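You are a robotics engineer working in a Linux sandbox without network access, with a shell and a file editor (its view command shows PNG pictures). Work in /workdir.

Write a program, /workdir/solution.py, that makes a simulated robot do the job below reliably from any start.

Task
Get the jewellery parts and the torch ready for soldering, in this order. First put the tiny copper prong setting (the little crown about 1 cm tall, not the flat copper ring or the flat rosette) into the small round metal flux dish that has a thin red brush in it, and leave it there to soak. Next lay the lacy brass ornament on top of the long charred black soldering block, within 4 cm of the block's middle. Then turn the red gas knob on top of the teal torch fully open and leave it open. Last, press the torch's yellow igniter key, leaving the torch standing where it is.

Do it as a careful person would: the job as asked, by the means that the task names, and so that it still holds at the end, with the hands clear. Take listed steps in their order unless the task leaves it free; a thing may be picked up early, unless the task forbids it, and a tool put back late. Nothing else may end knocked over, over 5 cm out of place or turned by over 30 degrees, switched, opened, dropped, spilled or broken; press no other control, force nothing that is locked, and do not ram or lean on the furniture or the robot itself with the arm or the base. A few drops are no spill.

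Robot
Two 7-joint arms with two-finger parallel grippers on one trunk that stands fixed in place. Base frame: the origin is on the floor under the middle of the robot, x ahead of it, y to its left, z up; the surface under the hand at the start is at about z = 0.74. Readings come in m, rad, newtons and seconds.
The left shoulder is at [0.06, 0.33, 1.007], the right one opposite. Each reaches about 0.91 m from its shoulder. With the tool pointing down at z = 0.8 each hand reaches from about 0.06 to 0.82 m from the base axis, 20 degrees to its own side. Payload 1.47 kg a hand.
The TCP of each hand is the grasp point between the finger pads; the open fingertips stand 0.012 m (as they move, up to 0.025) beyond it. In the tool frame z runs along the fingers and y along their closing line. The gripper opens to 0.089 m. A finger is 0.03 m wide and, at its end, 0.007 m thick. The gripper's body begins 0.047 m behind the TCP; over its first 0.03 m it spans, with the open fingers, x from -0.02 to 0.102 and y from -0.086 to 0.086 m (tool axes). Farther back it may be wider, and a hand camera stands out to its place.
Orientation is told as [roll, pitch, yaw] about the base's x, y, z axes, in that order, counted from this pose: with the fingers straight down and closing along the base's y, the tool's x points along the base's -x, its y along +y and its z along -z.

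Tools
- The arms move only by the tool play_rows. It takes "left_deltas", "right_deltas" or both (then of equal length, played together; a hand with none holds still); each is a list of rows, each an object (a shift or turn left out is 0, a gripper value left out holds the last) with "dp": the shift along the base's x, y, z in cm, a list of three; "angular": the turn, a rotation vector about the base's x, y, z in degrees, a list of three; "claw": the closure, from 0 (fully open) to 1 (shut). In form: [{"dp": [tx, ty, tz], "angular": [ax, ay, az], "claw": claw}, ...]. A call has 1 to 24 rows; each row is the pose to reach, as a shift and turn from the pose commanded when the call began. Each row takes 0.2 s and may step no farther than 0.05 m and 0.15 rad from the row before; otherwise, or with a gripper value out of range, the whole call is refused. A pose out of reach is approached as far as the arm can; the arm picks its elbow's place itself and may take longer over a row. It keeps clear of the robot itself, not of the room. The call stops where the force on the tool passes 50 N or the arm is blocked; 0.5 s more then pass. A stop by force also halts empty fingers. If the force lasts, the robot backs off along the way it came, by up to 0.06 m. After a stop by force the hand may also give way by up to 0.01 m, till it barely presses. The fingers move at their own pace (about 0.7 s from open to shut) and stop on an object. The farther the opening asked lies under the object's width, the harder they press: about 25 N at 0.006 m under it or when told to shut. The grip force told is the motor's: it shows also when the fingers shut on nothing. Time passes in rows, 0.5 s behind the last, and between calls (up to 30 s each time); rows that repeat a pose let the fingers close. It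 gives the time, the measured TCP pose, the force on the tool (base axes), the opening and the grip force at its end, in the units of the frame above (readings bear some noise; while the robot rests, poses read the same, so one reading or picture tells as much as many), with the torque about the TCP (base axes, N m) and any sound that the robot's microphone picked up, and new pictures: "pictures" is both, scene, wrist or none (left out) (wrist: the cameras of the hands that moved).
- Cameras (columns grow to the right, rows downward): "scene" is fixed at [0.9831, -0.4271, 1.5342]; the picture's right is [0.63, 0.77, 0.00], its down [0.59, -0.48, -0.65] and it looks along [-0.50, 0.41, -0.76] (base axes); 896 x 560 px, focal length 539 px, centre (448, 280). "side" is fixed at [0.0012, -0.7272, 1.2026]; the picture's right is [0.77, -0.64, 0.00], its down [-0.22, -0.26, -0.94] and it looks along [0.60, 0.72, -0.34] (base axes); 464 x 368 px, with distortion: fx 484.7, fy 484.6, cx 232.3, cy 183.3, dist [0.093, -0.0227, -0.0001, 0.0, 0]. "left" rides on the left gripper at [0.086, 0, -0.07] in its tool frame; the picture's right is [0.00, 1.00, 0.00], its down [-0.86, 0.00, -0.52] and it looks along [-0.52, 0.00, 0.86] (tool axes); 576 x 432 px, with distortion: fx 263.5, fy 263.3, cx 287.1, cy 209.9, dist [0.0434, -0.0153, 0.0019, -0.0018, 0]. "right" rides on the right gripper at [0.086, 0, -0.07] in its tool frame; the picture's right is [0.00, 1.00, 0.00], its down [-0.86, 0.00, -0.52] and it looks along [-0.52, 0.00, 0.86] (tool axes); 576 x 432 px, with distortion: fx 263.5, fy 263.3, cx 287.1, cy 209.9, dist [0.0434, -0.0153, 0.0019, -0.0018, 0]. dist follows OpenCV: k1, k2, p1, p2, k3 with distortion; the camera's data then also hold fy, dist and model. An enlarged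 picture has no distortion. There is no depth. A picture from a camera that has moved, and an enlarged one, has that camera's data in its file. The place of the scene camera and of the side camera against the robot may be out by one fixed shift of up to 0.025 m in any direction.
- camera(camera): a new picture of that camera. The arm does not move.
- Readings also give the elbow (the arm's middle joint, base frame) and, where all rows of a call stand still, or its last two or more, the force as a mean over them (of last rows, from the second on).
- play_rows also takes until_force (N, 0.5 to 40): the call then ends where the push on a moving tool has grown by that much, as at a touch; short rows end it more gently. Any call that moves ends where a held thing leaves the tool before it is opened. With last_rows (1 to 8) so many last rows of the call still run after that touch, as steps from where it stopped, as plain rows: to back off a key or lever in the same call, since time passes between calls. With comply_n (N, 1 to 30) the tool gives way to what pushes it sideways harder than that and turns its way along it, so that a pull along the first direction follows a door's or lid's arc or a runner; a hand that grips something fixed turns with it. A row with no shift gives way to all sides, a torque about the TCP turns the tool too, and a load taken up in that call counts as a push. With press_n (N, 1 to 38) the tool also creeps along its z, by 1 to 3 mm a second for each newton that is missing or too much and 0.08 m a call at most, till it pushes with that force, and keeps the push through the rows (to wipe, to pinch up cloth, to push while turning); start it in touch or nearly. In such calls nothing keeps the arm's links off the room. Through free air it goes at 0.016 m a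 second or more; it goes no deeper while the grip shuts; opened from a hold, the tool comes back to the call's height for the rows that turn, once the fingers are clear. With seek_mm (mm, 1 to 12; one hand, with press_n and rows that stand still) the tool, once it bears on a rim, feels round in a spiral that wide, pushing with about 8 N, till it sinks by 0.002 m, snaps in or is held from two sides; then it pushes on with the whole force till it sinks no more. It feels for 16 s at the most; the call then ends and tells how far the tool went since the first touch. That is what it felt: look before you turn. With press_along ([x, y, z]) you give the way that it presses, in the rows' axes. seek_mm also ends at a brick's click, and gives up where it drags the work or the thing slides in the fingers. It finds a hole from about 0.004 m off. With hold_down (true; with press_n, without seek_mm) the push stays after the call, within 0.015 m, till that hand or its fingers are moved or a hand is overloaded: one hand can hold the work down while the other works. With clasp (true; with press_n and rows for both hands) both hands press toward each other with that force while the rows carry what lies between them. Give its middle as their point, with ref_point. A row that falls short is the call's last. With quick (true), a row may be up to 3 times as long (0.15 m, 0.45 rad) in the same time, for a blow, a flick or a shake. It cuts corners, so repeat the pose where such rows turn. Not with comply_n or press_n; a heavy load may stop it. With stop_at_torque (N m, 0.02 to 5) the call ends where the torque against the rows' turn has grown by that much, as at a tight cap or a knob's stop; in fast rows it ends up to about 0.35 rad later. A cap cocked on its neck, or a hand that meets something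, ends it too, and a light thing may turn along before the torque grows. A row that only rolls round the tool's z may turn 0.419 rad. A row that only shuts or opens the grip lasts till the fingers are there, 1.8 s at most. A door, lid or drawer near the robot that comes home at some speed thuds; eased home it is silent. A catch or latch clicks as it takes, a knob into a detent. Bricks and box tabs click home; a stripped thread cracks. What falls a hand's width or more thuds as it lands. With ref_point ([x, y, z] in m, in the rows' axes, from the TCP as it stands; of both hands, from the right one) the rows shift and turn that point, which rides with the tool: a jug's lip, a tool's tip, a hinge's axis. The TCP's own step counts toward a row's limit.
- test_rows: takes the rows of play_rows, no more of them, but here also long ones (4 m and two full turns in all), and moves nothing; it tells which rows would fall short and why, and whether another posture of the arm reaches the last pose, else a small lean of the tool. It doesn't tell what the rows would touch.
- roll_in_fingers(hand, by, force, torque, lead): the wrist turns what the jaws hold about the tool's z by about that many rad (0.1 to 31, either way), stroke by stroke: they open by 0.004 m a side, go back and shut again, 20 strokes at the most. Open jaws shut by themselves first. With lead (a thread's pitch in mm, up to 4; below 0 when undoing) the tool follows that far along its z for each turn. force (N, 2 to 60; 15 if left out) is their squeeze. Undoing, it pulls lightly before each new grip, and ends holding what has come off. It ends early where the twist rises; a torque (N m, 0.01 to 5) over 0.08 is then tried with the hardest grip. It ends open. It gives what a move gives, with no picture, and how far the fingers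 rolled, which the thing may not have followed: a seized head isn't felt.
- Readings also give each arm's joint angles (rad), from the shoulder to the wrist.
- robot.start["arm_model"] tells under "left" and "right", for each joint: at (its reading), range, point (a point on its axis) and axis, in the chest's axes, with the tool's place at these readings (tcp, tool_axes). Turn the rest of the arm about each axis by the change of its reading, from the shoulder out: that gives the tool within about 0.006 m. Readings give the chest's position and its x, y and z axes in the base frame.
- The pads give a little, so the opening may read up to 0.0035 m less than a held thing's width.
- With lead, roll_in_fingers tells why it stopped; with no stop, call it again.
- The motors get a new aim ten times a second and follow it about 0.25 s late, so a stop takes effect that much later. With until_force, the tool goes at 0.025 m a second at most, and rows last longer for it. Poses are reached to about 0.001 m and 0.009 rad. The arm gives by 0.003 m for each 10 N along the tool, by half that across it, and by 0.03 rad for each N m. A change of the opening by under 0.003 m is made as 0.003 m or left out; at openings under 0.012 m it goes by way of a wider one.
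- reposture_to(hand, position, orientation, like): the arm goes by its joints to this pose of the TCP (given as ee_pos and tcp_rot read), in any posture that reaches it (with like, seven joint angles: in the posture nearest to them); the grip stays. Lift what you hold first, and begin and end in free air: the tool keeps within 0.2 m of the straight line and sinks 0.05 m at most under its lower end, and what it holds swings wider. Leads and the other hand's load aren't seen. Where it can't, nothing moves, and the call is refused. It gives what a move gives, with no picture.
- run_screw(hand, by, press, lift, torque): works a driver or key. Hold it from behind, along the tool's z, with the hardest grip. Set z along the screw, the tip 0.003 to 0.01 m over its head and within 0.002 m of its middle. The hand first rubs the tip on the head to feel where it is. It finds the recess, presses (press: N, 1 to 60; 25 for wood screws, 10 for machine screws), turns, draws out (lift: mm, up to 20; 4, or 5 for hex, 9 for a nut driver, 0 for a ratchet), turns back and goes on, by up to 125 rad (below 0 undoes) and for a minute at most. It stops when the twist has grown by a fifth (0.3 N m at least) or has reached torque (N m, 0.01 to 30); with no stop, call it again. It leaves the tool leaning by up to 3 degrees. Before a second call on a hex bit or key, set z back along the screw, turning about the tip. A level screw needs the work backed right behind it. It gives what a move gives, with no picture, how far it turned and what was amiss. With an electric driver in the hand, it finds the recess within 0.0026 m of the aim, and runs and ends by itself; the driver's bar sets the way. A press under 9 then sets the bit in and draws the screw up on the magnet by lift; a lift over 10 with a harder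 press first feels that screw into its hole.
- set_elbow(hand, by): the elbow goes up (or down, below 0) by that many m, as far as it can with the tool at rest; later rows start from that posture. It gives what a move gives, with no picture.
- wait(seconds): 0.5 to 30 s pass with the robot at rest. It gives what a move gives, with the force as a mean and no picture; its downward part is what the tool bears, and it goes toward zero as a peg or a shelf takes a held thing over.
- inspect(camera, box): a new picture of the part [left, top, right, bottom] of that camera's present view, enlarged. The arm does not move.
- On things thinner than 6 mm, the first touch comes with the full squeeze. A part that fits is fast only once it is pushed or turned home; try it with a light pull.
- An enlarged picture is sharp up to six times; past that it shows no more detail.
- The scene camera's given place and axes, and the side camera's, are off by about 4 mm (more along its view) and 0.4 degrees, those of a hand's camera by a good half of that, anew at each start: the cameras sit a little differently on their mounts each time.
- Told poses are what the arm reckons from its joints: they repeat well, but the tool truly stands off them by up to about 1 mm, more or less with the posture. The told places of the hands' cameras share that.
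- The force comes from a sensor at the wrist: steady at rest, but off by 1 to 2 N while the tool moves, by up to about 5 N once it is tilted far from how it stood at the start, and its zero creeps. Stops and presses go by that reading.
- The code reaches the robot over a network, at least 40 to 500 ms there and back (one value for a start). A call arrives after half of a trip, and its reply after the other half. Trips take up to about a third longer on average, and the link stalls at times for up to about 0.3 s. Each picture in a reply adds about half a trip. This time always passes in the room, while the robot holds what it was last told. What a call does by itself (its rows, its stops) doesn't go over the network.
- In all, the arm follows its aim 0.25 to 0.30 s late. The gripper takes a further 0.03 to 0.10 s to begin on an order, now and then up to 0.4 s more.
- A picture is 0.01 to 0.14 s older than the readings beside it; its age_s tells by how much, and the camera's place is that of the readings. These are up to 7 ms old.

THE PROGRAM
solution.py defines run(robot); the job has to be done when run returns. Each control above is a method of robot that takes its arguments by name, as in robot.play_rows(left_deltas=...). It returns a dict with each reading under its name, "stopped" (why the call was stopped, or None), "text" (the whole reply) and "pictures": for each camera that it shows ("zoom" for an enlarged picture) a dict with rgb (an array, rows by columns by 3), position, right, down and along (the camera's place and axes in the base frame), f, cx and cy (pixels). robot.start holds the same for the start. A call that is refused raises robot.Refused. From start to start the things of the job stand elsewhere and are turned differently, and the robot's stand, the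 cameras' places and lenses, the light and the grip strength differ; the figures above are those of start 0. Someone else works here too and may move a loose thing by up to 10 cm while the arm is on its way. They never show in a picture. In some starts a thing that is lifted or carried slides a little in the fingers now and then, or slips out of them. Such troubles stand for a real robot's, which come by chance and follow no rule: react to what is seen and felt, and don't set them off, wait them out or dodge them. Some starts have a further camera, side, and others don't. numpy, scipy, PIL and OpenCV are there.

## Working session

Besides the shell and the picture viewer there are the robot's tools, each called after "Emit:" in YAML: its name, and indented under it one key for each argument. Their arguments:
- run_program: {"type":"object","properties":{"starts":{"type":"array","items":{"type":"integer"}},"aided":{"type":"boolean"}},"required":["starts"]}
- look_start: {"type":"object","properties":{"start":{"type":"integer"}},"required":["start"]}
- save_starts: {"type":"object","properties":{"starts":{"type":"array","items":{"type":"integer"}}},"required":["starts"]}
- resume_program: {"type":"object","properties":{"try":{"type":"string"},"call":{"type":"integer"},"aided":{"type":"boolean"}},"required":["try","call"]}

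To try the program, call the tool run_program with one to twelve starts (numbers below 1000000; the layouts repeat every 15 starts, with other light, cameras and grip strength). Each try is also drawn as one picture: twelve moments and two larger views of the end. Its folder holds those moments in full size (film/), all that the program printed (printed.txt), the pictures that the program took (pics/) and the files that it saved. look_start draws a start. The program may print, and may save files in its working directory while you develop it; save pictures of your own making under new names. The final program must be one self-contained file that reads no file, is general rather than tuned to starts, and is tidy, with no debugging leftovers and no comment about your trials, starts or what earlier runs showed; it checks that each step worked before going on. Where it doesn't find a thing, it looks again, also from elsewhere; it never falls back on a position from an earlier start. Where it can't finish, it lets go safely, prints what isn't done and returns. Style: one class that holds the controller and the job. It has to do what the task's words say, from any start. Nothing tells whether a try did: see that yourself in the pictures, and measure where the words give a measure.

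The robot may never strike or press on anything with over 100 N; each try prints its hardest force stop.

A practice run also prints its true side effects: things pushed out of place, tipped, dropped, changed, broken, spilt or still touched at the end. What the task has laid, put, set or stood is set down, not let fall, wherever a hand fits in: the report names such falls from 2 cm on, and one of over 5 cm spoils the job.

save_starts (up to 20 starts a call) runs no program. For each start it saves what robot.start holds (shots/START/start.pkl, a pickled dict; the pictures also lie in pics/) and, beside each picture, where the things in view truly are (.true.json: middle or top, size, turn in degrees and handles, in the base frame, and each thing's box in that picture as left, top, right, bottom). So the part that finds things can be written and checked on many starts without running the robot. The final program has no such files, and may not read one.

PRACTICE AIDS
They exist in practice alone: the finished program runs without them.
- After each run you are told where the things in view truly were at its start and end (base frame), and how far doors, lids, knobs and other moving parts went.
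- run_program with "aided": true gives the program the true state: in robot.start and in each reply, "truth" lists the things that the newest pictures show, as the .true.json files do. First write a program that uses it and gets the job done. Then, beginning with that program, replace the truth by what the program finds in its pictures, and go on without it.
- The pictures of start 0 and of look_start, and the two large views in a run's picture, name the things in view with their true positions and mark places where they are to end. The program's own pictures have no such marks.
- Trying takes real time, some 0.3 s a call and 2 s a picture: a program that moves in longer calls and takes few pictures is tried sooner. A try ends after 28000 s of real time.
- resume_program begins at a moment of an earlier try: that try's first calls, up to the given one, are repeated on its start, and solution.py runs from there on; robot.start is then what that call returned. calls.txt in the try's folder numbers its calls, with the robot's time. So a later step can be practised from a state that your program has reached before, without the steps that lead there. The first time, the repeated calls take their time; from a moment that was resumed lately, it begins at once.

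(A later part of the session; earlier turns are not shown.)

View /workdir/v/a.png

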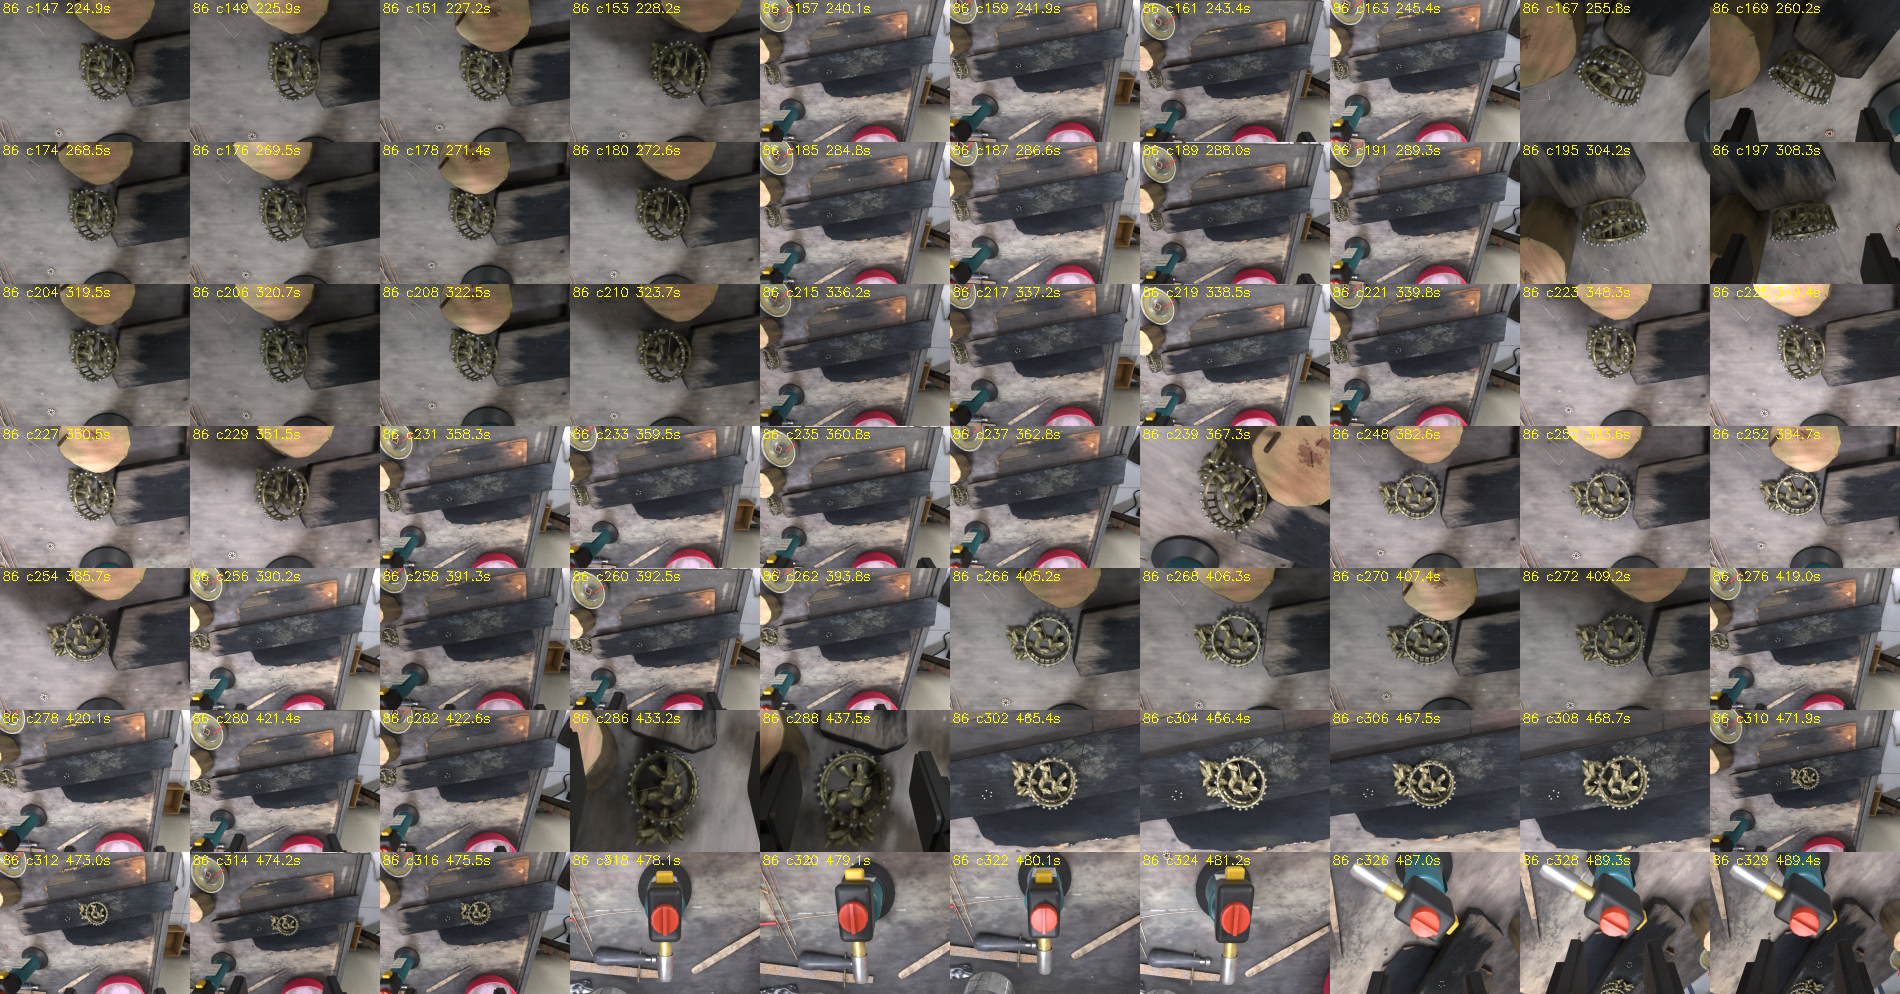

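View /workdir/v/b.png

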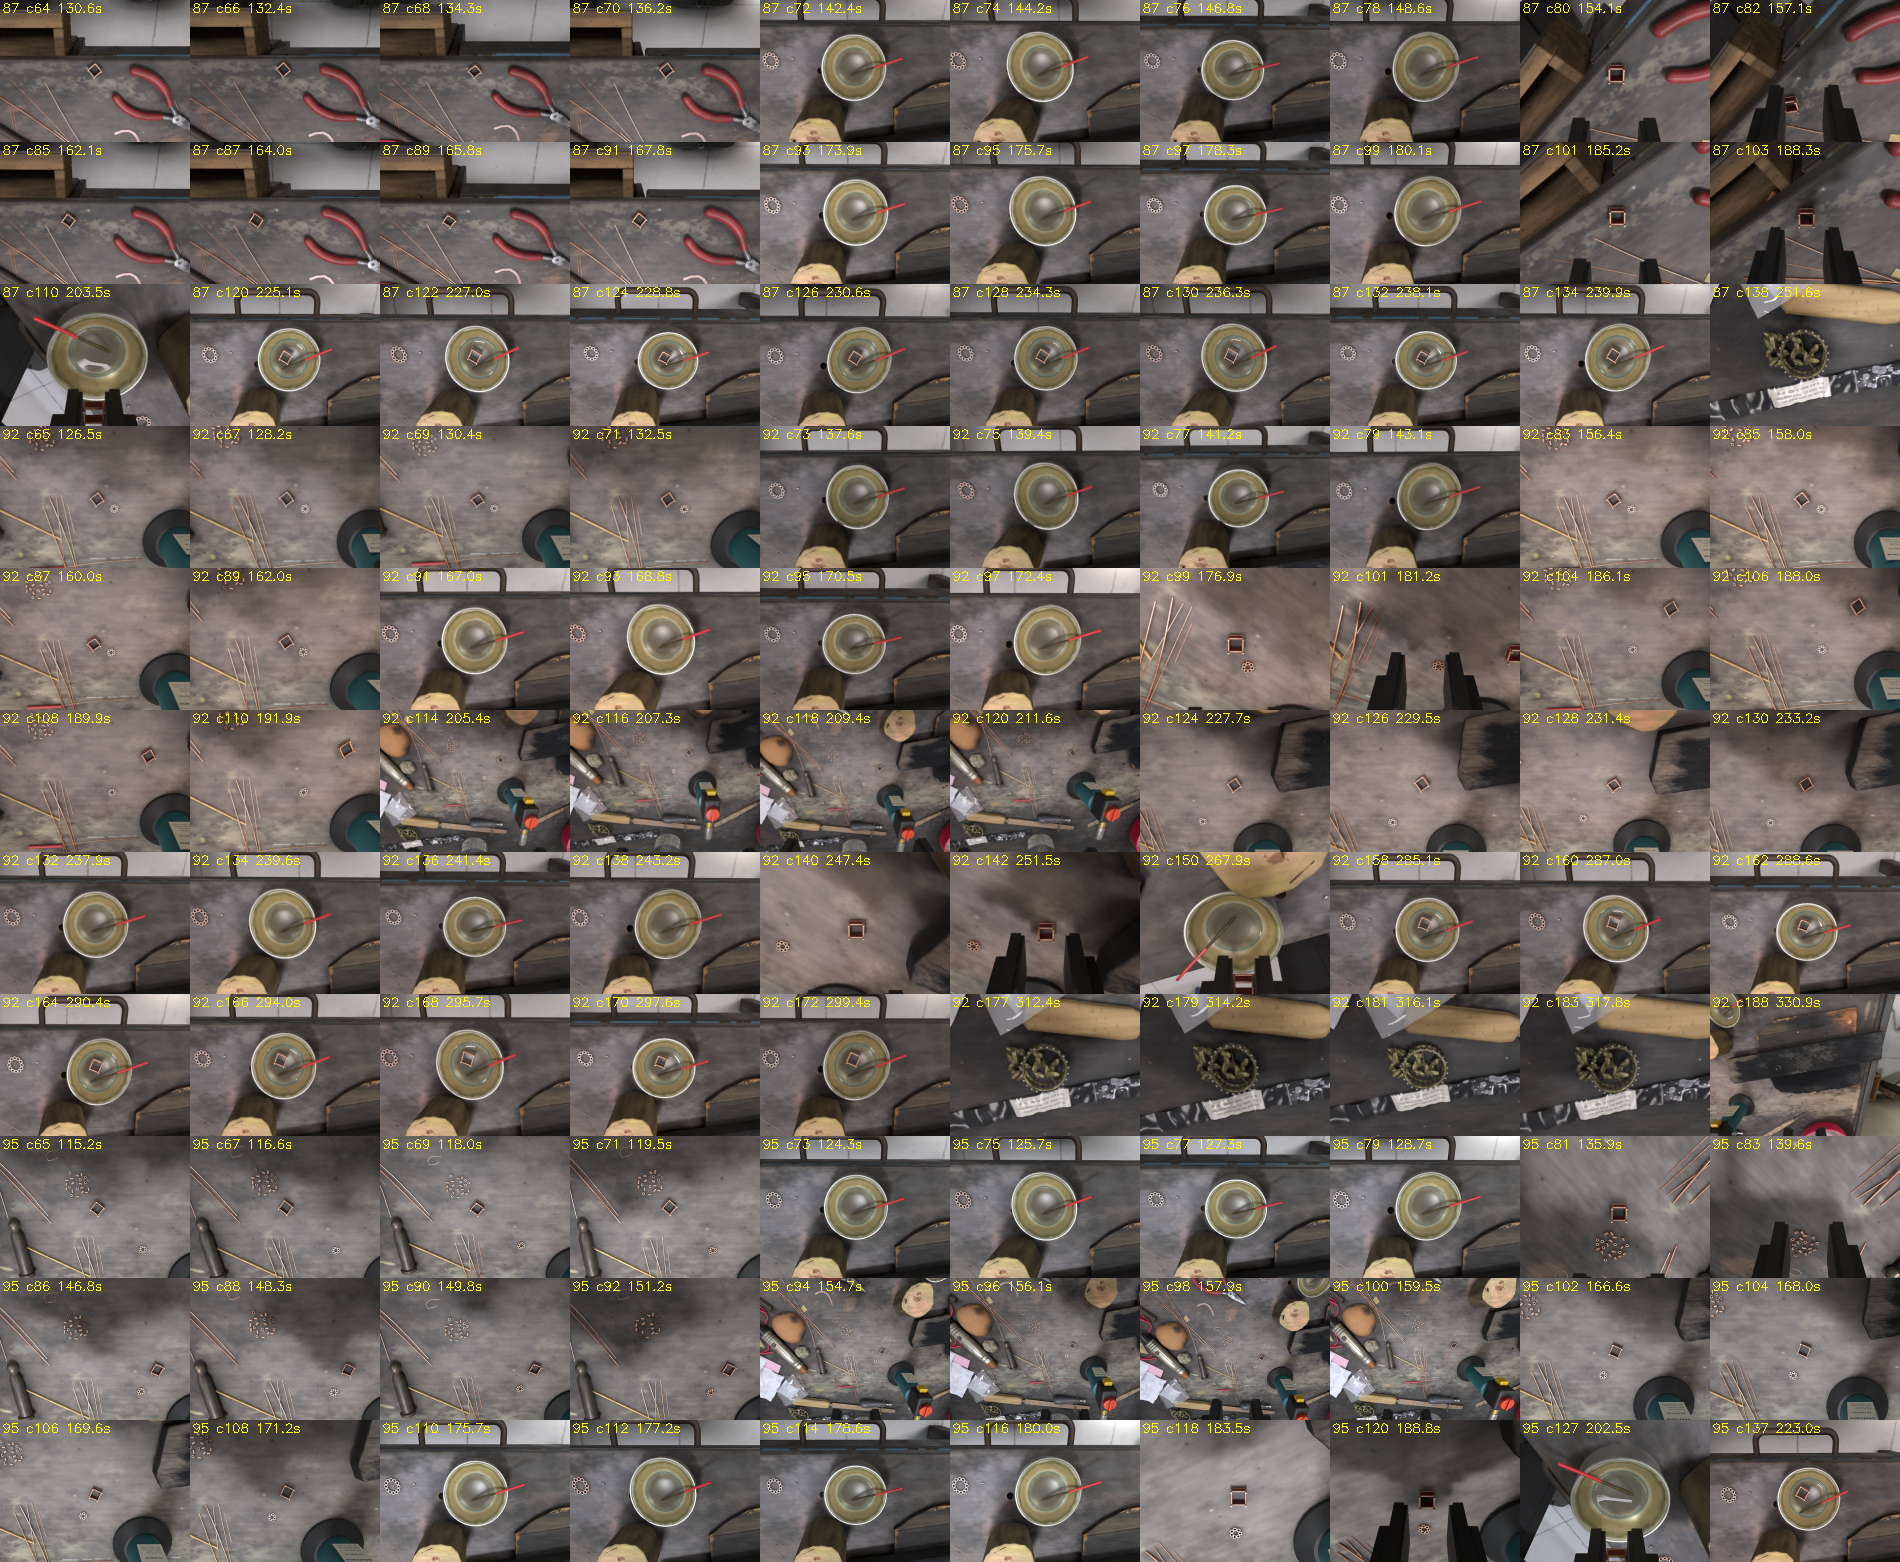

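Emit:
run_program:
  starts: [96,97,98,99,100,101,102,103,104,105]

```text
start 96: the program ran to its end; ended at 489 s after 275 calls; force stops 0; side effects: none; picture: runs/034_start96/film.png
truly, at the start (base frame, m): copper prong setting middle [0.455, -0.002, 0.744], turned -34.0 degrees; flux dish middle [0.34, 0.064, 0.755], turned -90.0 degrees; brass filigree ornament middle [0.703, -0.26, 0.749], turned -98.0 degrees; charred soldering block middle [0.436, 0.218, 0.761], turned -90.0 degrees; torch gas knob middle [0.57, 0.04, 0.901], turned to 0.0 degrees (shut 0.0, open 120.0); torch igniter key middle [0.543, 0.04, 0.871], slid to -0.0 (shut 0.0, open 0.005); flux brush middle [0.337, 0.086, 0.768], turned -91.0 degrees; round wooden block middle [0.403, 0.025, 0.781], turned -90.0 degrees; chain nose pliers middle [0.362, -0.116, 0.745], turned -90.0 degrees; chain nose pliers handle middle [0.334, -0.117, 0.745], turned to 0.0 degrees (shut 0.0, open 35.0); bent copper strip middle [0.396, -0.149, 0.74], turned -90.0 degrees; steel binding wire middle [0.391, -0.06, 0.74], turned -90.0 degrees; sooted clay tile middle [0.389, 0.224, 0.744], turned -90.0 degrees; copper halo ring middle [0.335, -0.028, 0.741], turned -90.0 degrees; brass square middle [0.416, -0.194, 0.74], turned -90.0 degrees; bright copper wire middle [0.441, -0.189, 0.741], turned -90.0 degrees
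truly, at the end (base frame, m): copper prong setting middle [0.337, 0.058, 0.759], turned 151.0 degrees; flux dish middle [0.339, 0.063, 0.755], turned -90.0 degrees; brass filigree ornament middle [0.439, 0.218, 0.782], turned -80.0 degrees; charred soldering block middle [0.436, 0.218, 0.761], turned -90.0 degrees; torch gas knob middle [0.572, 0.04, 0.901], turned to 120.0 degrees (shut 0.0, open 120.0); torch igniter key middle [0.545, 0.038, 0.871], slid to -0.0 (shut 0.0, open 0.005); phone middle [0.433, -0.481, 0.794], turned -132.0 degrees; small plastic disc middle [0.36, -0.409, 0.742], turned -90.0 degrees; phone stand middle [0.41, -0.458, 0.77], turned -132.0 degrees; brass shanked ball burr middle [0.379, -0.337, 0.742], turned -90.0 degrees; rusty chasing punch middle [0.394, -0.292, 0.746], turned -90.0 degrees; balled tissue middle [0.479, -0.4, 0.749]; red wire coil middle [0.46, -0.341, 0.759], turned -90.0 degrees; brass sheet middle [0.448, -0.344, 0.74], turned -90.0 degrees; brass sheet middle [0.481, -0.332, 0.74], turned -90.0 degrees; sooted clay tile middle [0.389, 0.224, 0.744], turned -90.0 degrees
truly, parts that move: torch gas knob turns from 0 (shut) to 120 (open) degrees: 0 at the start, 0 to 120 on the way, 120 at the end; torch igniter key slides from 0 (shut) to 5 (open) mm: -0 at the start, -0 to 5 on the way, -0 at the end; chain nose pliers handle turns from 0 (shut) to 35 (open) degrees: 0 at the start, 0 to 0 on the way, 0 at the end; soldering tweezers leaf turns from 0 (shut) to 2 (open) degrees: -0 at the start, -0 to -0 on the way, -0 at the end; blue lined tool drawer slides from 0 (shut) to 330 (open) mm: 0 at the start, 0 to 0 on the way, 0 at the end

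start 97: the program ran to its end; ended at 362 s after 236 calls; force stops 0; side effects: none; picture: runs/034_start97/film.png
truly, at the start (base frame, m): copper prong setting middle [0.313, -0.094, 0.744], turned 132.0 degrees; flux dish middle [0.34, 0.064, 0.755], turned -90.0 degrees; brass filigree ornament middle [0.703, -0.26, 0.749], turned -98.0 degrees; charred soldering block middle [0.436, 0.218, 0.761], turned -90.0 degrees; torch gas knob middle [0.57, 0.04, 0.901], turned to 0.0 degrees (shut 0.0, open 120.0); torch igniter key middle [0.543, 0.04, 0.871], slid to -0.0 (shut 0.0, open 0.005); clay crucible middle [0.455, -0.232, 0.754], turned -98.0 degrees; bright copper wire middle [0.441, -0.189, 0.741], turned -90.0 degrees; bent copper strip middle [0.396, -0.149, 0.74], turned -90.0 degrees; chain nose pliers middle [0.362, -0.116, 0.745], turned -90.0 degrees; brass square middle [0.416, -0.194, 0.74], turned -90.0 degrees; bright copper wire middle [0.412, -0.214, 0.742], turned -90.0 degrees; dapping punch middle [0.534, -0.169, 0.75], turned -90.0 degrees; thick copper wire middle [0.422, -0.219, 0.741], turned -90.0 degrees; pumice stone middle [0.51, -0.214, 0.748], turned -70.0 degrees; lid middle [0.762, -0.057, 1.053], turned -90.0 degrees
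truly, at the end (base frame, m): copper prong setting middle [0.335, 0.057, 0.759], turned 59.0 degrees; flux dish middle [0.339, 0.064, 0.755], turned -90.0 degrees; brass filigree ornament middle [0.44, 0.216, 0.782], turned -80.0 degrees; charred soldering block middle [0.436, 0.218, 0.761], turned -90.0 degrees; torch gas knob middle [0.573, 0.039, 0.901], turned to 120.0 degrees (shut 0.0, open 120.0); torch igniter key middle [0.546, 0.037, 0.871], slid to -0.0 (shut 0.0, open 0.005); phone middle [0.433, -0.481, 0.794], turned -132.0 degrees; small plastic disc middle [0.36, -0.409, 0.742], turned -90.0 degrees; phone stand middle [0.41, -0.458, 0.77], turned -132.0 degrees; brass shanked ball burr middle [0.379, -0.337, 0.742], turned -90.0 degrees; rusty chasing punch middle [0.394, -0.292, 0.746], turned -90.0 degrees; balled tissue middle [0.479, -0.4, 0.749]; fine copper wire middle [0.399, -0.292, 0.74], turned -90.0 degrees; red wire coil middle [0.46, -0.341, 0.759], turned -90.0 degrees; fine copper wire middle [0.401, -0.289, 0.74], turned -90.0 degrees; brass sheet middle [0.448, -0.344, 0.74], turned -90.0 degrees
truly, parts that move: torch gas knob turns from 0 (shut) to 120 (open) degrees: 0 at the start, 0 to 120 on the way, 120 at the end; torch igniter key slides from 0 (shut) to 5 (open) mm: -0 at the start, -0 to 5 on the way, -0 at the end; soldering tweezers leaf turns from 0 (shut) to 2 (open) degrees: -0 at the start, -0 to -0 on the way, -0 at the end; blue lined tool drawer slides from 0 (shut) to 330 (open) mm: 0 at the start, 0 to 0 on the way, 0 at the end; chain nose pliers handle turns from 0 (shut) to 35 (open) degrees: 0 at the start, 0 to 0 on the way, 0 at the end

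start 98: the program ran to its end; ended at 384 s after 238 calls; force stops 0; side effects: none; picture: runs/034_start98/film.png
truly, at the start (base frame, m): copper prong setting middle [0.571, -0.035, 0.744], turned -85.0 degrees; flux dish middle [0.39, 0.064, 0.755], turned -90.0 degrees; brass filigree ornament middle [0.753, -0.26, 0.749], turned -98.0 degrees; charred soldering block middle [0.486, 0.218, 0.761], turned -90.0 degrees; torch gas knob middle [0.62, 0.04, 0.901], turned to 0.0 degrees (shut 0.0, open 120.0); torch igniter key middle [0.593, 0.04, 0.871], slid to -0.0 (shut 0.0, open 0.005); clay crucible middle [0.505, -0.232, 0.754], turned -98.0 degrees; bright copper wire middle [0.462, -0.214, 0.742], turned -90.0 degrees; fine copper wire middle [0.442, -0.233, 0.74], turned -90.0 degrees; chain nose pliers middle [0.412, -0.116, 0.745], turned -90.0 degrees; thick copper wire middle [0.472, -0.219, 0.741], turned -90.0 degrees; brass square middle [0.466, -0.194, 0.74], turned -90.0 degrees; bent copper strip middle [0.446, -0.149, 0.74], turned -90.0 degrees; rusty chasing punch middle [0.444, -0.292, 0.746], turned -90.0 degrees; chain nose pliers handle middle [0.384, -0.117, 0.745], turned to 0.0 degrees (shut 0.0, open 35.0); bright copper wire middle [0.491, -0.189, 0.741], turned -90.0 degrees
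truly, at the end (base frame, m): copper prong setting middle [0.384, 0.054, 0.759], turned 160.0 degrees; flux dish middle [0.388, 0.064, 0.755], turned -91.0 degrees; brass filigree ornament middle [0.49, 0.221, 0.782], turned -73.0 degrees; charred soldering block middle [0.486, 0.218, 0.761], turned -90.0 degrees; torch gas knob middle [0.623, 0.039, 0.901], turned to 120.0 degrees (shut 0.0, open 120.0); torch igniter key middle [0.596, 0.037, 0.871], slid to -0.0 (shut 0.0, open 0.005); phone middle [0.483, -0.481, 0.794], turned -132.0 degrees; small plastic disc middle [0.41, -0.409, 0.742], turned -90.0 degrees; phone stand middle [0.46, -0.458, 0.77], turned -132.0 degrees; brass shanked ball burr middle [0.429, -0.337, 0.742], turned -90.0 degrees; rusty chasing punch middle [0.444, -0.292, 0.746], turned -90.0 degrees; red wire coil middle [0.51, -0.341, 0.759], turned -90.0 degrees; brass sheet middle [0.498, -0.344, 0.74], turned -90.0 degrees
truly, parts that move: torch gas knob turns from 0 (shut) to 120 (open) degrees: 0 at the start, 0 to 120 on the way, 120 at the end; torch igniter key slides from 0 (shut) to 5 (open) mm: -0 at the start, -0 to 5 on the way, -0 at the end; chain nose pliers handle turns from 0 (shut) to 35 (open) degrees: 0 at the start, 0 to 0 on the way, 0 at the end; soldering tweezers leaf turns from 0 (shut) to 2 (open) degrees: -0 at the start, -0 to -0 on the way, -0 at the end; blue lined tool drawer slides from 0 (shut) to 330 (open) mm: 0 at the start, 0 to 0 on the way, 0 at the end

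start 99: the program ran to its end; ended at 371 s after 237 calls; force stops 0; side effects: none; picture: runs/034_start99/film.png
truly, at the start (base frame, m): copper prong setting middle [0.362, -0.204, 0.744], turned -74.0 degrees; flux dish middle [0.39, 0.064, 0.755], turned -90.0 degrees; brass filigree ornament middle [0.753, -0.26, 0.749], turned -98.0 degrees; charred soldering block middle [0.486, 0.218, 0.761], turned -90.0 degrees; torch gas knob middle [0.62, 0.04, 0.901], turned to 0.0 degrees (shut 0.0, open 120.0); torch igniter key middle [0.593, 0.04, 0.871], slid to -0.0 (shut 0.0, open 0.005); fine copper wire middle [0.442, -0.233, 0.74], turned -90.0 degrees; clay crucible middle [0.505, -0.232, 0.754], turned -98.0 degrees; rusty chasing punch middle [0.444, -0.292, 0.746], turned -90.0 degrees; bright copper wire middle [0.462, -0.214, 0.742], turned -90.0 degrees; thick copper wire middle [0.472, -0.219, 0.741], turned -90.0 degrees; brass square middle [0.466, -0.194, 0.74], turned -90.0 degrees; chain nose pliers middle [0.412, -0.116, 0.745], turned -90.0 degrees; fine copper wire middle [0.451, -0.289, 0.74], turned -90.0 degrees; fine copper wire middle [0.449, -0.292, 0.74], turned -90.0 degrees; flux brush middle [0.387, 0.086, 0.768], turned -91.0 degrees
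truly, at the end (base frame, m): copper prong setting middle [0.386, 0.061, 0.759], turned -120.0 degrees; flux dish middle [0.387, 0.063, 0.755], turned -90.0 degrees; brass filigree ornament middle [0.486, 0.22, 0.782], turned -81.0 degrees; charred soldering block middle [0.486, 0.218, 0.761], turned -90.0 degrees; torch gas knob middle [0.623, 0.04, 0.901], turned to 120.0 degrees (shut 0.0, open 120.0); torch igniter key middle [0.596, 0.038, 0.871], slid to -0.0 (shut 0.0, open 0.005); phone middle [0.483, -0.481, 0.794], turned -132.0 degrees; small plastic disc middle [0.41, -0.409, 0.742], turned -90.0 degrees; phone stand middle [0.46, -0.458, 0.77], turned -132.0 degrees; brass shanked ball burr middle [0.429, -0.337, 0.742], turned -90.0 degrees; rusty chasing punch middle [0.444, -0.292, 0.746], turned -90.0 degrees; fine copper wire middle [0.449, -0.292, 0.74], turned -90.0 degrees; fine copper wire middle [0.451, -0.289, 0.74], turned -90.0 degrees
truly, parts that move: torch gas knob turns from 0 (shut) to 120 (open) degrees: 0 at the start, 0 to 120 on the way, 120 at the end; torch igniter key slides from 0 (shut) to 5 (open) mm: -0 at the start, -0 to 5 on the way, -0 at the end; soldering tweezers leaf turns from 0 (shut) to 2 (open) degrees: -0 at the start, -0 to -0 on the way, -0 at the end; blue lined tool drawer slides from 0 (shut) to 330 (open) mm: 0 at the start, 0 to 0 on the way, 0 at the end; chain nose pliers handle turns from 0 (shut) to 35 (open) degrees: 0 at the start, 0 to 0 on the way, 0 at the end

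start 100: the program ran to its end; ended at 462 s after 266 calls; force stops 0; side effects: none; picture: runs/034_start100/film.png
truly, at the start (base frame, m): copper prong setting middle [0.316, 0.045, 0.744], turned 152.0 degrees; flux dish middle [0.34, 0.114, 0.755], turned -90.0 degrees; brass filigree ornament middle [0.703, -0.21, 0.749], turned -98.0 degrees; charred soldering block middle [0.436, 0.268, 0.761], turned -90.0 degrees; torch gas knob middle [0.57, 0.09, 0.901], turned to 0.0 degrees (shut 0.0, open 120.0); torch igniter key middle [0.543, 0.09, 0.871], slid to -0.0 (shut 0.0, open 0.005); chain nose pliers middle [0.362, -0.066, 0.745], turned -90.0 degrees; chain nose pliers handle middle [0.334, -0.067, 0.745], turned to 0.0 degrees (shut 0.0, open 35.0); bent copper strip middle [0.397, -0.099, 0.74], turned -90.0 degrees; brass square middle [0.416, -0.144, 0.74], turned -90.0 degrees; bright copper wire middle [0.412, -0.164, 0.742], turned -90.0 degrees; clay crucible middle [0.455, -0.182, 0.754], turned -98.0 degrees; bright copper wire middle [0.441, -0.139, 0.741], turned -90.0 degrees; thick copper wire middle [0.422, -0.169, 0.741], turned -90.0 degrees; fine copper wire middle [0.392, -0.183, 0.74], turned -90.0 degrees; steel binding wire middle [0.391, -0.01, 0.74], turned -90.0 degrees
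truly, at the end (base frame, m): copper prong setting middle [0.333, 0.109, 0.759], turned -30.0 degrees; flux dish middle [0.339, 0.112, 0.755], turned -89.0 degrees; brass filigree ornament middle [0.437, 0.267, 0.782], turned -77.0 degrees; charred soldering block middle [0.436, 0.268, 0.761], turned -90.0 degrees; torch gas knob middle [0.573, 0.089, 0.901], turned to 120.0 degrees (shut 0.0, open 120.0); torch igniter key middle [0.546, 0.088, 0.871], slid to -0.0 (shut 0.0, open 0.005); phone middle [0.433, -0.431, 0.794], turned -132.0 degrees; phone stand middle [0.41, -0.408, 0.77], turned -132.0 degrees; small plastic disc middle [0.36, -0.359, 0.742], turned -90.0 degrees; brass shanked ball burr middle [0.379, -0.287, 0.742], turned -90.0 degrees; sooted clay tile middle [0.389, 0.274, 0.744], turned -90.0 degrees; balled tissue middle [0.479, -0.35, 0.749]; brass sheet middle [0.448, -0.294, 0.74], turned -90.0 degrees; red wire coil middle [0.46, -0.291, 0.759], turned -90.0 degrees; rusty chasing punch middle [0.394, -0.242, 0.746], turned -90.0 degrees
truly, parts that move: torch gas knob turns from 0 (shut) to 120 (open) degrees: 0 at the start, 0 to 120 on the way, 120 at the end; torch igniter key slides from 0 (shut) to 5 (open) mm: -0 at the start, -0 to 5 on the way, -0 at the end; chain nose pliers handle turns from 0 (shut) to 35 (open) degrees: 0 at the start, 0 to 0 on the way, 0 at the end; soldering tweezers leaf turns from 0 (shut) to 2 (open) degrees: -0 at the start, -0 to -0 on the way, -0 at the end; blue lined tool drawer slides from 0 (shut) to 330 (open) mm: 0 at the start, 0 to 0 on the way, 0 at the end

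start 101: the program ran to its end; ended at 384 s after 237 calls; force stops 0; side effects: none; picture: runs/034_start101/film.png
truly, at the start (base frame, m): copper prong setting middle [0.53, -0.061, 0.744], turned 137.0 degrees; flux dish middle [0.389, 0.064, 0.755], turned -90.0 degrees; brass filigree ornament middle [0.753, -0.26, 0.749], turned -98.0 degrees; charred soldering block middle [0.486, 0.218, 0.761], turned -90.0 degrees; torch gas knob middle [0.62, 0.04, 0.901], turned to 0.0 degrees (shut 0.0, open 120.0); torch igniter key middle [0.593, 0.04, 0.871], slid to -0.0 (shut 0.0, open 0.005); flux brush middle [0.387, 0.086, 0.768], turned -91.0 degrees; round wooden block middle [0.453, 0.025, 0.781], turned -90.0 degrees; chain nose pliers handle middle [0.384, -0.117, 0.745], turned to 0.0 degrees (shut 0.0, open 35.0); chain nose pliers middle [0.412, -0.116, 0.745], turned -90.0 degrees; bent copper strip middle [0.447, -0.149, 0.74], turned -90.0 degrees; fine copper wire middle [0.442, -0.233, 0.74], turned -90.0 degrees; bright copper wire middle [0.462, -0.214, 0.742], turned -90.0 degrees; brass square middle [0.466, -0.194, 0.74], turned -90.0 degrees; thick copper wire middle [0.472, -0.219, 0.741], turned -90.0 degrees; sooted clay tile middle [0.439, 0.224, 0.744], turned -90.0 degrees
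truly, at the end (base frame, m): copper prong setting middle [0.385, 0.056, 0.759], turned 59.0 degrees; flux dish middle [0.389, 0.063, 0.755], turned -90.0 degrees; brass filigree ornament middle [0.49, 0.216, 0.782], turned -79.0 degrees; charred soldering block middle [0.486, 0.218, 0.761], turned -90.0 degrees; torch gas knob middle [0.622, 0.039, 0.901], turned to 120.0 degrees (shut 0.0, open 120.0); torch igniter key middle [0.596, 0.037, 0.871], slid to -0.0 (shut 0.0, open 0.005); phone middle [0.483, -0.481, 0.794], turned -132.0 degrees; small plastic disc middle [0.41, -0.409, 0.742], turned -90.0 degrees; phone stand middle [0.46, -0.458, 0.77], turned -132.0 degrees; brass shanked ball burr middle [0.429, -0.337, 0.742], turned -90.0 degrees; rusty chasing punch middle [0.444, -0.292, 0.746], turned -90.0 degrees
truly, parts that move: torch gas knob turns from 0 (shut) to 120 (open) degrees: 0 at the start, 0 to 120 on the way, 120 at the end; torch igniter key slides from 0 (shut) to 5 (open) mm: -0 at the start, -0 to 5 on the way, -0 at the end; chain nose pliers handle turns from 0 (shut) to 35 (open) degrees: 0 at the start, 0 to 0 on the way, 0 at the end; soldering tweezers leaf turns from 0 (shut) to 2 (open) degrees: -0 at the start, -0 to -0 on the way, -0 at the end; blue lined tool drawer slides from 0 (shut) to 330 (open) mm: 0 at the start, 0 to 0 on the way, 0 at the end

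start 102: the program ran to its end; ended at 353 s after 237 calls; force stops 0; side effects: none; picture: runs/034_start102/film.png
truly, at the start (base frame, m): copper prong setting middle [0.311, -0.191, 0.744], turned -140.0 degrees; flux dish middle [0.34, 0.064, 0.755], turned -90.0 degrees; brass filigree ornament middle [0.703, -0.26, 0.749], turned -98.0 degrees; charred soldering block middle [0.436, 0.218, 0.761], turned -90.0 degrees; torch gas knob middle [0.57, 0.04, 0.901], turned to 0.0 degrees (shut 0.0, open 120.0); torch igniter key middle [0.543, 0.04, 0.871], slid to -0.0 (shut 0.0, open 0.005); sooted clay tile middle [0.389, 0.224, 0.744], turned -90.0 degrees; flux brush middle [0.337, 0.086, 0.768], turned -91.0 degrees; broken black tile middle [0.487, 0.248, 0.744], turned -90.0 degrees; round wooden block middle [0.403, 0.025, 0.781], turned -90.0 degrees; butane torch middle [0.585, 0.04, 0.818], turned -90.0 degrees; chain nose pliers middle [0.362, -0.116, 0.745], turned -90.0 degrees; chain nose pliers handle middle [0.334, -0.117, 0.745], turned to 0.0 degrees (shut 0.0, open 35.0); bent copper strip middle [0.396, -0.149, 0.74], turned -90.0 degrees; soldering tweezers leaf middle [0.652, 0.143, 0.745], turned to -0.0 degrees (shut 0.0, open 2.0); soldering tweezers middle [0.644, 0.155, 0.741], turned -90.0 degrees
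truly, at the end (base frame, m): copper prong setting middle [0.333, 0.059, 0.759], turned -112.0 degrees; flux dish middle [0.339, 0.063, 0.755], turned -90.0 degrees; brass filigree ornament middle [0.442, 0.215, 0.782], turned -80.0 degrees; charred soldering block middle [0.436, 0.218, 0.761], turned -90.0 degrees; torch gas knob middle [0.573, 0.04, 0.901], turned to 120.0 degrees (shut 0.0, open 120.0); torch igniter key middle [0.546, 0.038, 0.871], slid to -0.0 (shut 0.0, open 0.005); phone middle [0.433, -0.481, 0.794], turned -132.0 degrees; small plastic disc middle [0.36, -0.409, 0.742], turned -90.0 degrees; phone stand middle [0.41, -0.458, 0.77], turned -132.0 degrees; brass shanked ball burr middle [0.379, -0.337, 0.742], turned -90.0 degrees; rusty chasing punch middle [0.394, -0.292, 0.746], turned -90.0 degrees; balled tissue middle [0.479, -0.4, 0.749]; fine copper wire middle [0.399, -0.292, 0.74], turned -90.0 degrees; red wire coil middle [0.46, -0.341, 0.759], turned -90.0 degrees; fine copper wire middle [0.401, -0.289, 0.74], turned -90.0 degrees; brass sheet middle [0.448, -0.344, 0.74], turned -90.0 degrees
truly, parts that move: torch gas knob turns from 0 (shut) to 120 (open) degrees: 0 at the start, 0 to 120 on the way, 120 at the end; torch igniter key slides from 0 (shut) to 5 (open) mm: -0 at the start, -0 to 5 on the way, -0 at the end; chain nose pliers handle turns from 0 (shut) to 35 (open) degrees: 0 at the start, 0 to 0 on the way, 0 at the end; soldering tweezers leaf turns from 0 (shut) to 2 (open) degrees: -0 at the start, -0 to -0 on the way, -0 at the end; blue lined tool drawer slides from 0 (shut) to 330 (open) mm: 0 at the start, 0 to 0 on the way, 0 at the end

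start 103: the program ran to its end; ended at 379 s after 234 calls; force stops 0; side effects: none; picture: runs/034_start103/film.png
truly, at the start (base frame, m): copper prong setting middle [0.425, -0.073, 0.744], turned -158.0 degrees; flux dish middle [0.29, 0.064, 0.755], turned -90.0 degrees; brass filigree ornament middle [0.653, -0.26, 0.749], turned -98.0 degrees; charred soldering block middle [0.386, 0.218, 0.761], turned -90.0 degrees; torch gas knob middle [0.52, 0.04, 0.901], turned to 0.0 degrees (shut 0.0, open 120.0); torch igniter key middle [0.493, 0.04, 0.871], slid to -0.0 (shut 0.0, open 0.005); butane torch middle [0.535, 0.04, 0.818], turned -90.0 degrees; clay crucible middle [0.405, -0.232, 0.754], turned -98.0 degrees; rotary handpiece middle [0.454, -0.256, 0.753], turned -90.0 degrees; broken black tile middle [0.437, 0.248, 0.744], turned -90.0 degrees; pumice stone middle [0.46, -0.214, 0.748], turned -70.0 degrees; sooted clay tile middle [0.339, 0.224, 0.744], turned -90.0 degrees; bright copper wire middle [0.391, -0.189, 0.741], turned -90.0 degrees; thick copper wire middle [0.372, -0.219, 0.741], turned -90.0 degrees; bright copper wire middle [0.362, -0.214, 0.742], turned -90.0 degrees; brass square middle [0.366, -0.194, 0.74], turned -90.0 degrees
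truly, at the end (base frame, m): copper prong setting middle [0.291, 0.055, 0.759], turned -118.0 degrees; flux dish middle [0.289, 0.063, 0.755], turned -90.0 degrees; brass filigree ornament middle [0.389, 0.218, 0.782], turned -79.0 degrees; charred soldering block middle [0.386, 0.218, 0.761], turned -90.0 degrees; torch gas knob middle [0.524, 0.038, 0.901], turned to 119.3 degrees (shut 0.0, open 120.0); torch igniter key middle [0.497, 0.036, 0.871], slid to -0.0 (shut 0.0, open 0.005); phone middle [0.383, -0.481, 0.794], turned -132.0 degrees; phone stand middle [0.36, -0.458, 0.77], turned -132.0 degrees; small plastic disc middle [0.31, -0.409, 0.742], turned -90.0 degrees; brass shanked ball burr middle [0.329, -0.337, 0.742], turned -90.0 degrees; balled tissue middle [0.429, -0.4, 0.749]; red wire coil middle [0.41, -0.341, 0.759], turned -90.0 degrees; brass sheet middle [0.398, -0.344, 0.74], turned -90.0 degrees; rusty chasing punch middle [0.344, -0.292, 0.746], turned -90.0 degrees; fine copper wire middle [0.349, -0.292, 0.74], turned -90.0 degrees; brass sheet middle [0.431, -0.332, 0.74], turned -90.0 degrees
truly, parts that move: torch gas knob turns from 0 (shut) to 120 (open) degrees: 0 at the start, 0 to 120 on the way, 119.3 at the end; torch igniter key slides from 0 (shut) to 5 (open) mm: -0 at the start, -0 to 5 on the way, -0 at the end; soldering tweezers leaf turns from 0 (shut) to 2 (open) degrees: -0 at the start, -0 to -0 on the way, -0 at the end; chain nose pliers handle turns from 0 (shut) to 35 (open) degrees: 0 at the start, 0 to 0 on the way, 0 at the end; blue lined tool drawer slides from 0 (shut) to 330 (open) mm: 0 at the start, 0 to 0 on the way, 0 at the end

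start 104: the program ran to its end; ended at 371 s after 239 calls; force stops 0; side effects: none; picture: runs/034_start104/film.png
truly, at the start (base frame, m): copper prong setting middle [0.362, -0.252, 0.744], turned 16.0 degrees; flux dish middle [0.389, 0.014, 0.755], turned -90.0 degrees; brass filigree ornament middle [0.753, -0.31, 0.749], turned -98.0 degrees; charred soldering block middle [0.486, 0.168, 0.761], turned -90.0 degrees; torch gas knob middle [0.62, -0.01, 0.901], turned to 0.0 degrees (shut 0.0, open 120.0); torch igniter key middle [0.593, -0.01, 0.871], slid to -0.0 (shut 0.0, open 0.005); flux brush middle [0.387, 0.036, 0.768], turned -91.0 degrees; sooted clay tile middle [0.439, 0.174, 0.744], turned -90.0 degrees; round wooden block middle [0.453, -0.025, 0.781], turned -90.0 degrees; chain nose pliers handle middle [0.384, -0.167, 0.745], turned to 0.0 degrees (shut 0.0, open 35.0); chain nose pliers middle [0.412, -0.166, 0.745], turned -90.0 degrees; bent copper strip middle [0.446, -0.199, 0.74], turned -90.0 degrees; broken black tile middle [0.537, 0.198, 0.744], turned -90.0 degrees; butane torch middle [0.635, -0.01, 0.818], turned -90.0 degrees; copper halo ring middle [0.385, -0.078, 0.741], turned -90.0 degrees; fine copper wire middle [0.442, -0.283, 0.74], turned -90.0 degrees
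truly, at the end (base frame, m): copper prong setting middle [0.383, 0.012, 0.759], turned -31.0 degrees; flux dish middle [0.387, 0.013, 0.755], turned -90.0 degrees; brass filigree ornament middle [0.488, 0.17, 0.782], turned 79.0 degrees; charred soldering block middle [0.486, 0.168, 0.761], turned -90.0 degrees; torch gas knob middle [0.62, -0.01, 0.901], turned to 120.0 degrees (shut 0.0, open 120.0); torch igniter key middle [0.594, -0.011, 0.871], slid to -0.0 (shut 0.0, open 0.005); phone middle [0.483, -0.531, 0.794], turned -132.0 degrees; small plastic disc middle [0.41, -0.459, 0.742], turned -90.0 degrees; brass shanked ball burr middle [0.429, -0.387, 0.742], turned -90.0 degrees; rusty chasing punch middle [0.444, -0.342, 0.746], turned -90.0 degrees; phone stand middle [0.46, -0.508, 0.77], turned -132.0 degrees; fine copper wire middle [0.449, -0.342, 0.74], turned -90.0 degrees; fine copper wire middle [0.451, -0.339, 0.74], turned -90.0 degrees; red wire coil middle [0.51, -0.391, 0.759], turned -90.0 degrees; fine copper wire middle [0.442, -0.283, 0.74], turned -90.0 degrees; brass sheet middle [0.498, -0.394, 0.74], turned -90.0 degrees
truly, parts that move: torch gas knob turns from 0 (shut) to 120 (open) degrees: 0 at the start, 0 to 120 on the way, 120 at the end; torch igniter key slides from 0 (shut) to 5 (open) mm: -0 at the start, -0 to 5 on the way, -0 at the end; chain nose pliers handle turns from 0 (shut) to 35 (open) degrees: 0 at the start, 0 to 0 on the way, 0 at the end; soldering tweezers leaf turns from 0 (shut) to 2 (open) degrees: -0 at the start, -0 to -0 on the way, -0 at the end; blue lined tool drawer slides from 0 (shut) to 330 (open) mm: 0 at the start, 0 to 0 on the way, 0 at the end

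start 105: the program ran to its end; ended at 499 s after 277 calls; force stops 0; side effects: none; picture: runs/034_start105/film.png
truly, at the start (base frame, m): copper prong setting middle [0.363, -0.105, 0.744], turned -175.0 degrees; flux dish middle [0.39, 0.064, 0.755], turned -90.0 degrees; brass filigree ornament middle [0.753, -0.26, 0.749], turned -98.0 degrees; charred soldering block middle [0.486, 0.218, 0.761], turned -90.0 degrees; torch gas knob middle [0.62, 0.04, 0.901], turned to 0.0 degrees (shut 0.0, open 120.0); torch igniter key middle [0.593, 0.04, 0.871], slid to -0.0 (shut 0.0, open 0.005); chain nose pliers middle [0.412, -0.116, 0.745], turned -90.0 degrees; clay crucible middle [0.505, -0.232, 0.754], turned -98.0 degrees; bent copper strip middle [0.446, -0.149, 0.74], turned -90.0 degrees; bright copper wire middle [0.462, -0.214, 0.742], turned -90.0 degrees; brass square middle [0.466, -0.194, 0.74], turned -90.0 degrees; chain nose pliers handle middle [0.384, -0.117, 0.745], turned to 0.0 degrees (shut 0.0, open 35.0); thick copper wire middle [0.472, -0.219, 0.741], turned -90.0 degrees; fine copper wire middle [0.442, -0.233, 0.74], turned -90.0 degrees; bright copper wire middle [0.491, -0.189, 0.741], turned -90.0 degrees; rusty chasing punch middle [0.444, -0.292, 0.746], turned -90.0 degrees
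truly, at the end (base frame, m): copper prong setting middle [0.384, 0.055, 0.761], turned 146.0 degrees; flux dish middle [0.388, 0.065, 0.755], turned -90.0 degrees; brass filigree ornament middle [0.49, 0.216, 0.782], turned -83.0 degrees; charred soldering block middle [0.486, 0.218, 0.761], turned -90.0 degrees; torch gas knob middle [0.622, 0.04, 0.901], turned to 120.0 degrees (shut 0.0, open 120.0); torch igniter key middle [0.596, 0.038, 0.871], slid to -0.0 (shut 0.0, open 0.005); phone middle [0.483, -0.481, 0.794], turned -132.0 degrees; small plastic disc middle [0.41, -0.409, 0.742], turned -90.0 degrees; phone stand middle [0.46, -0.458, 0.77], turned -132.0 degrees; brass shanked ball burr middle [0.429, -0.337, 0.742], turned -90.0 degrees; rusty chasing punch middle [0.444, -0.292, 0.746], turned -90.0 degrees
truly, parts that move: torch gas knob turns from 0 (shut) to 120 (open) degrees: 0 at the start, 0 to 120 on the way, 120 at the end; torch igniter key slides from 0 (shut) to 5 (open) mm: -0 at the start, -0 to 5 on the way, -0 at the end; chain nose pliers handle turns from 0 (shut) to 35 (open) degrees: 0 at the start, 0 to 0 on the way, -0 at the end; soldering tweezers leaf turns from 0 (shut) to 2 (open) degrees: -0 at the start, -0 to -0 on the way, -0 at the end; blue lined tool drawer slides from 0 (shut) to 330 (open) mm: 0 at the start, 0 to 0 on the way, 0 at the end
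```

```bash
cd /workdir && ls && cat t8.py && ls -d */ | head -50 && find . -maxdepth 3 -type d -name '*start96*' -o -maxdepth 3 -type d -name '*start100*' -o -maxdepth 3 -type d -name '*start105*'
```

```text
base.py
data.py
dev.py
ed.py
jl.py
main.py
main_v1.py
mk.sh
mont.py
pics
runs
shots
solution.py
src
src_v2
src_v3
src_v4
start0
t1.py
t10.py
t11.py
t12.py
t13.py
t14.py
t15.py
t2.py
t3.py
t4.py
t5.py
t6.py
t7.py
t8.py
t9.py
tab.py
v
vis.py
import glob,cv2,numpy as np,sys,re
def sheet(run,lo,hi,out,n=10,w=190):
    T={int(l.split()[0]):l.split()[1] for l in open(f'runs/{run}/calls.txt') if l[0].isdigit()}
    ins=[k for k,l in ((int(l.split()[0]),l) for l in open(f'runs/{run}/calls.txt') if l[0].isdigit()) if 'inspect' in l]
    fs=sorted(glob.glob(f'runs/{run}/pics/*zoom.png')); ims=[]
    for f,k in list(zip(fs,ins))[lo:hi]:
        im=cv2.resize(cv2.imread(f),(w,w*3//4),interpolation=cv2.INTER_AREA); cv2.putText(im,'%s c%d %ss'%(run[-2:],k,T[k]),(2,12),0,0.42,(0,255,255),1); ims.append(im)
    while len(ims)%n: ims.append(np.zeros_like(ims[0]))
    return np.vstack([np.hstack(ims[i:i+n]) for i in range(0,len(ims),n)])
cv2.imwrite('v/a.png',sheet('033_start86',54,124,''))
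cv2.imwrite('v/b.png',np.vstack([sheet('033_start87',26,56,''),sheet('033_start92',26,76,''),sheet('033_start95',26,56,'')]))
pics/
runs/
shots/
src/
src_v2/
src_v3/
src_v4/
start0/
v/
./runs/034_start105
./runs/034_start100
./runs/034_start96
```

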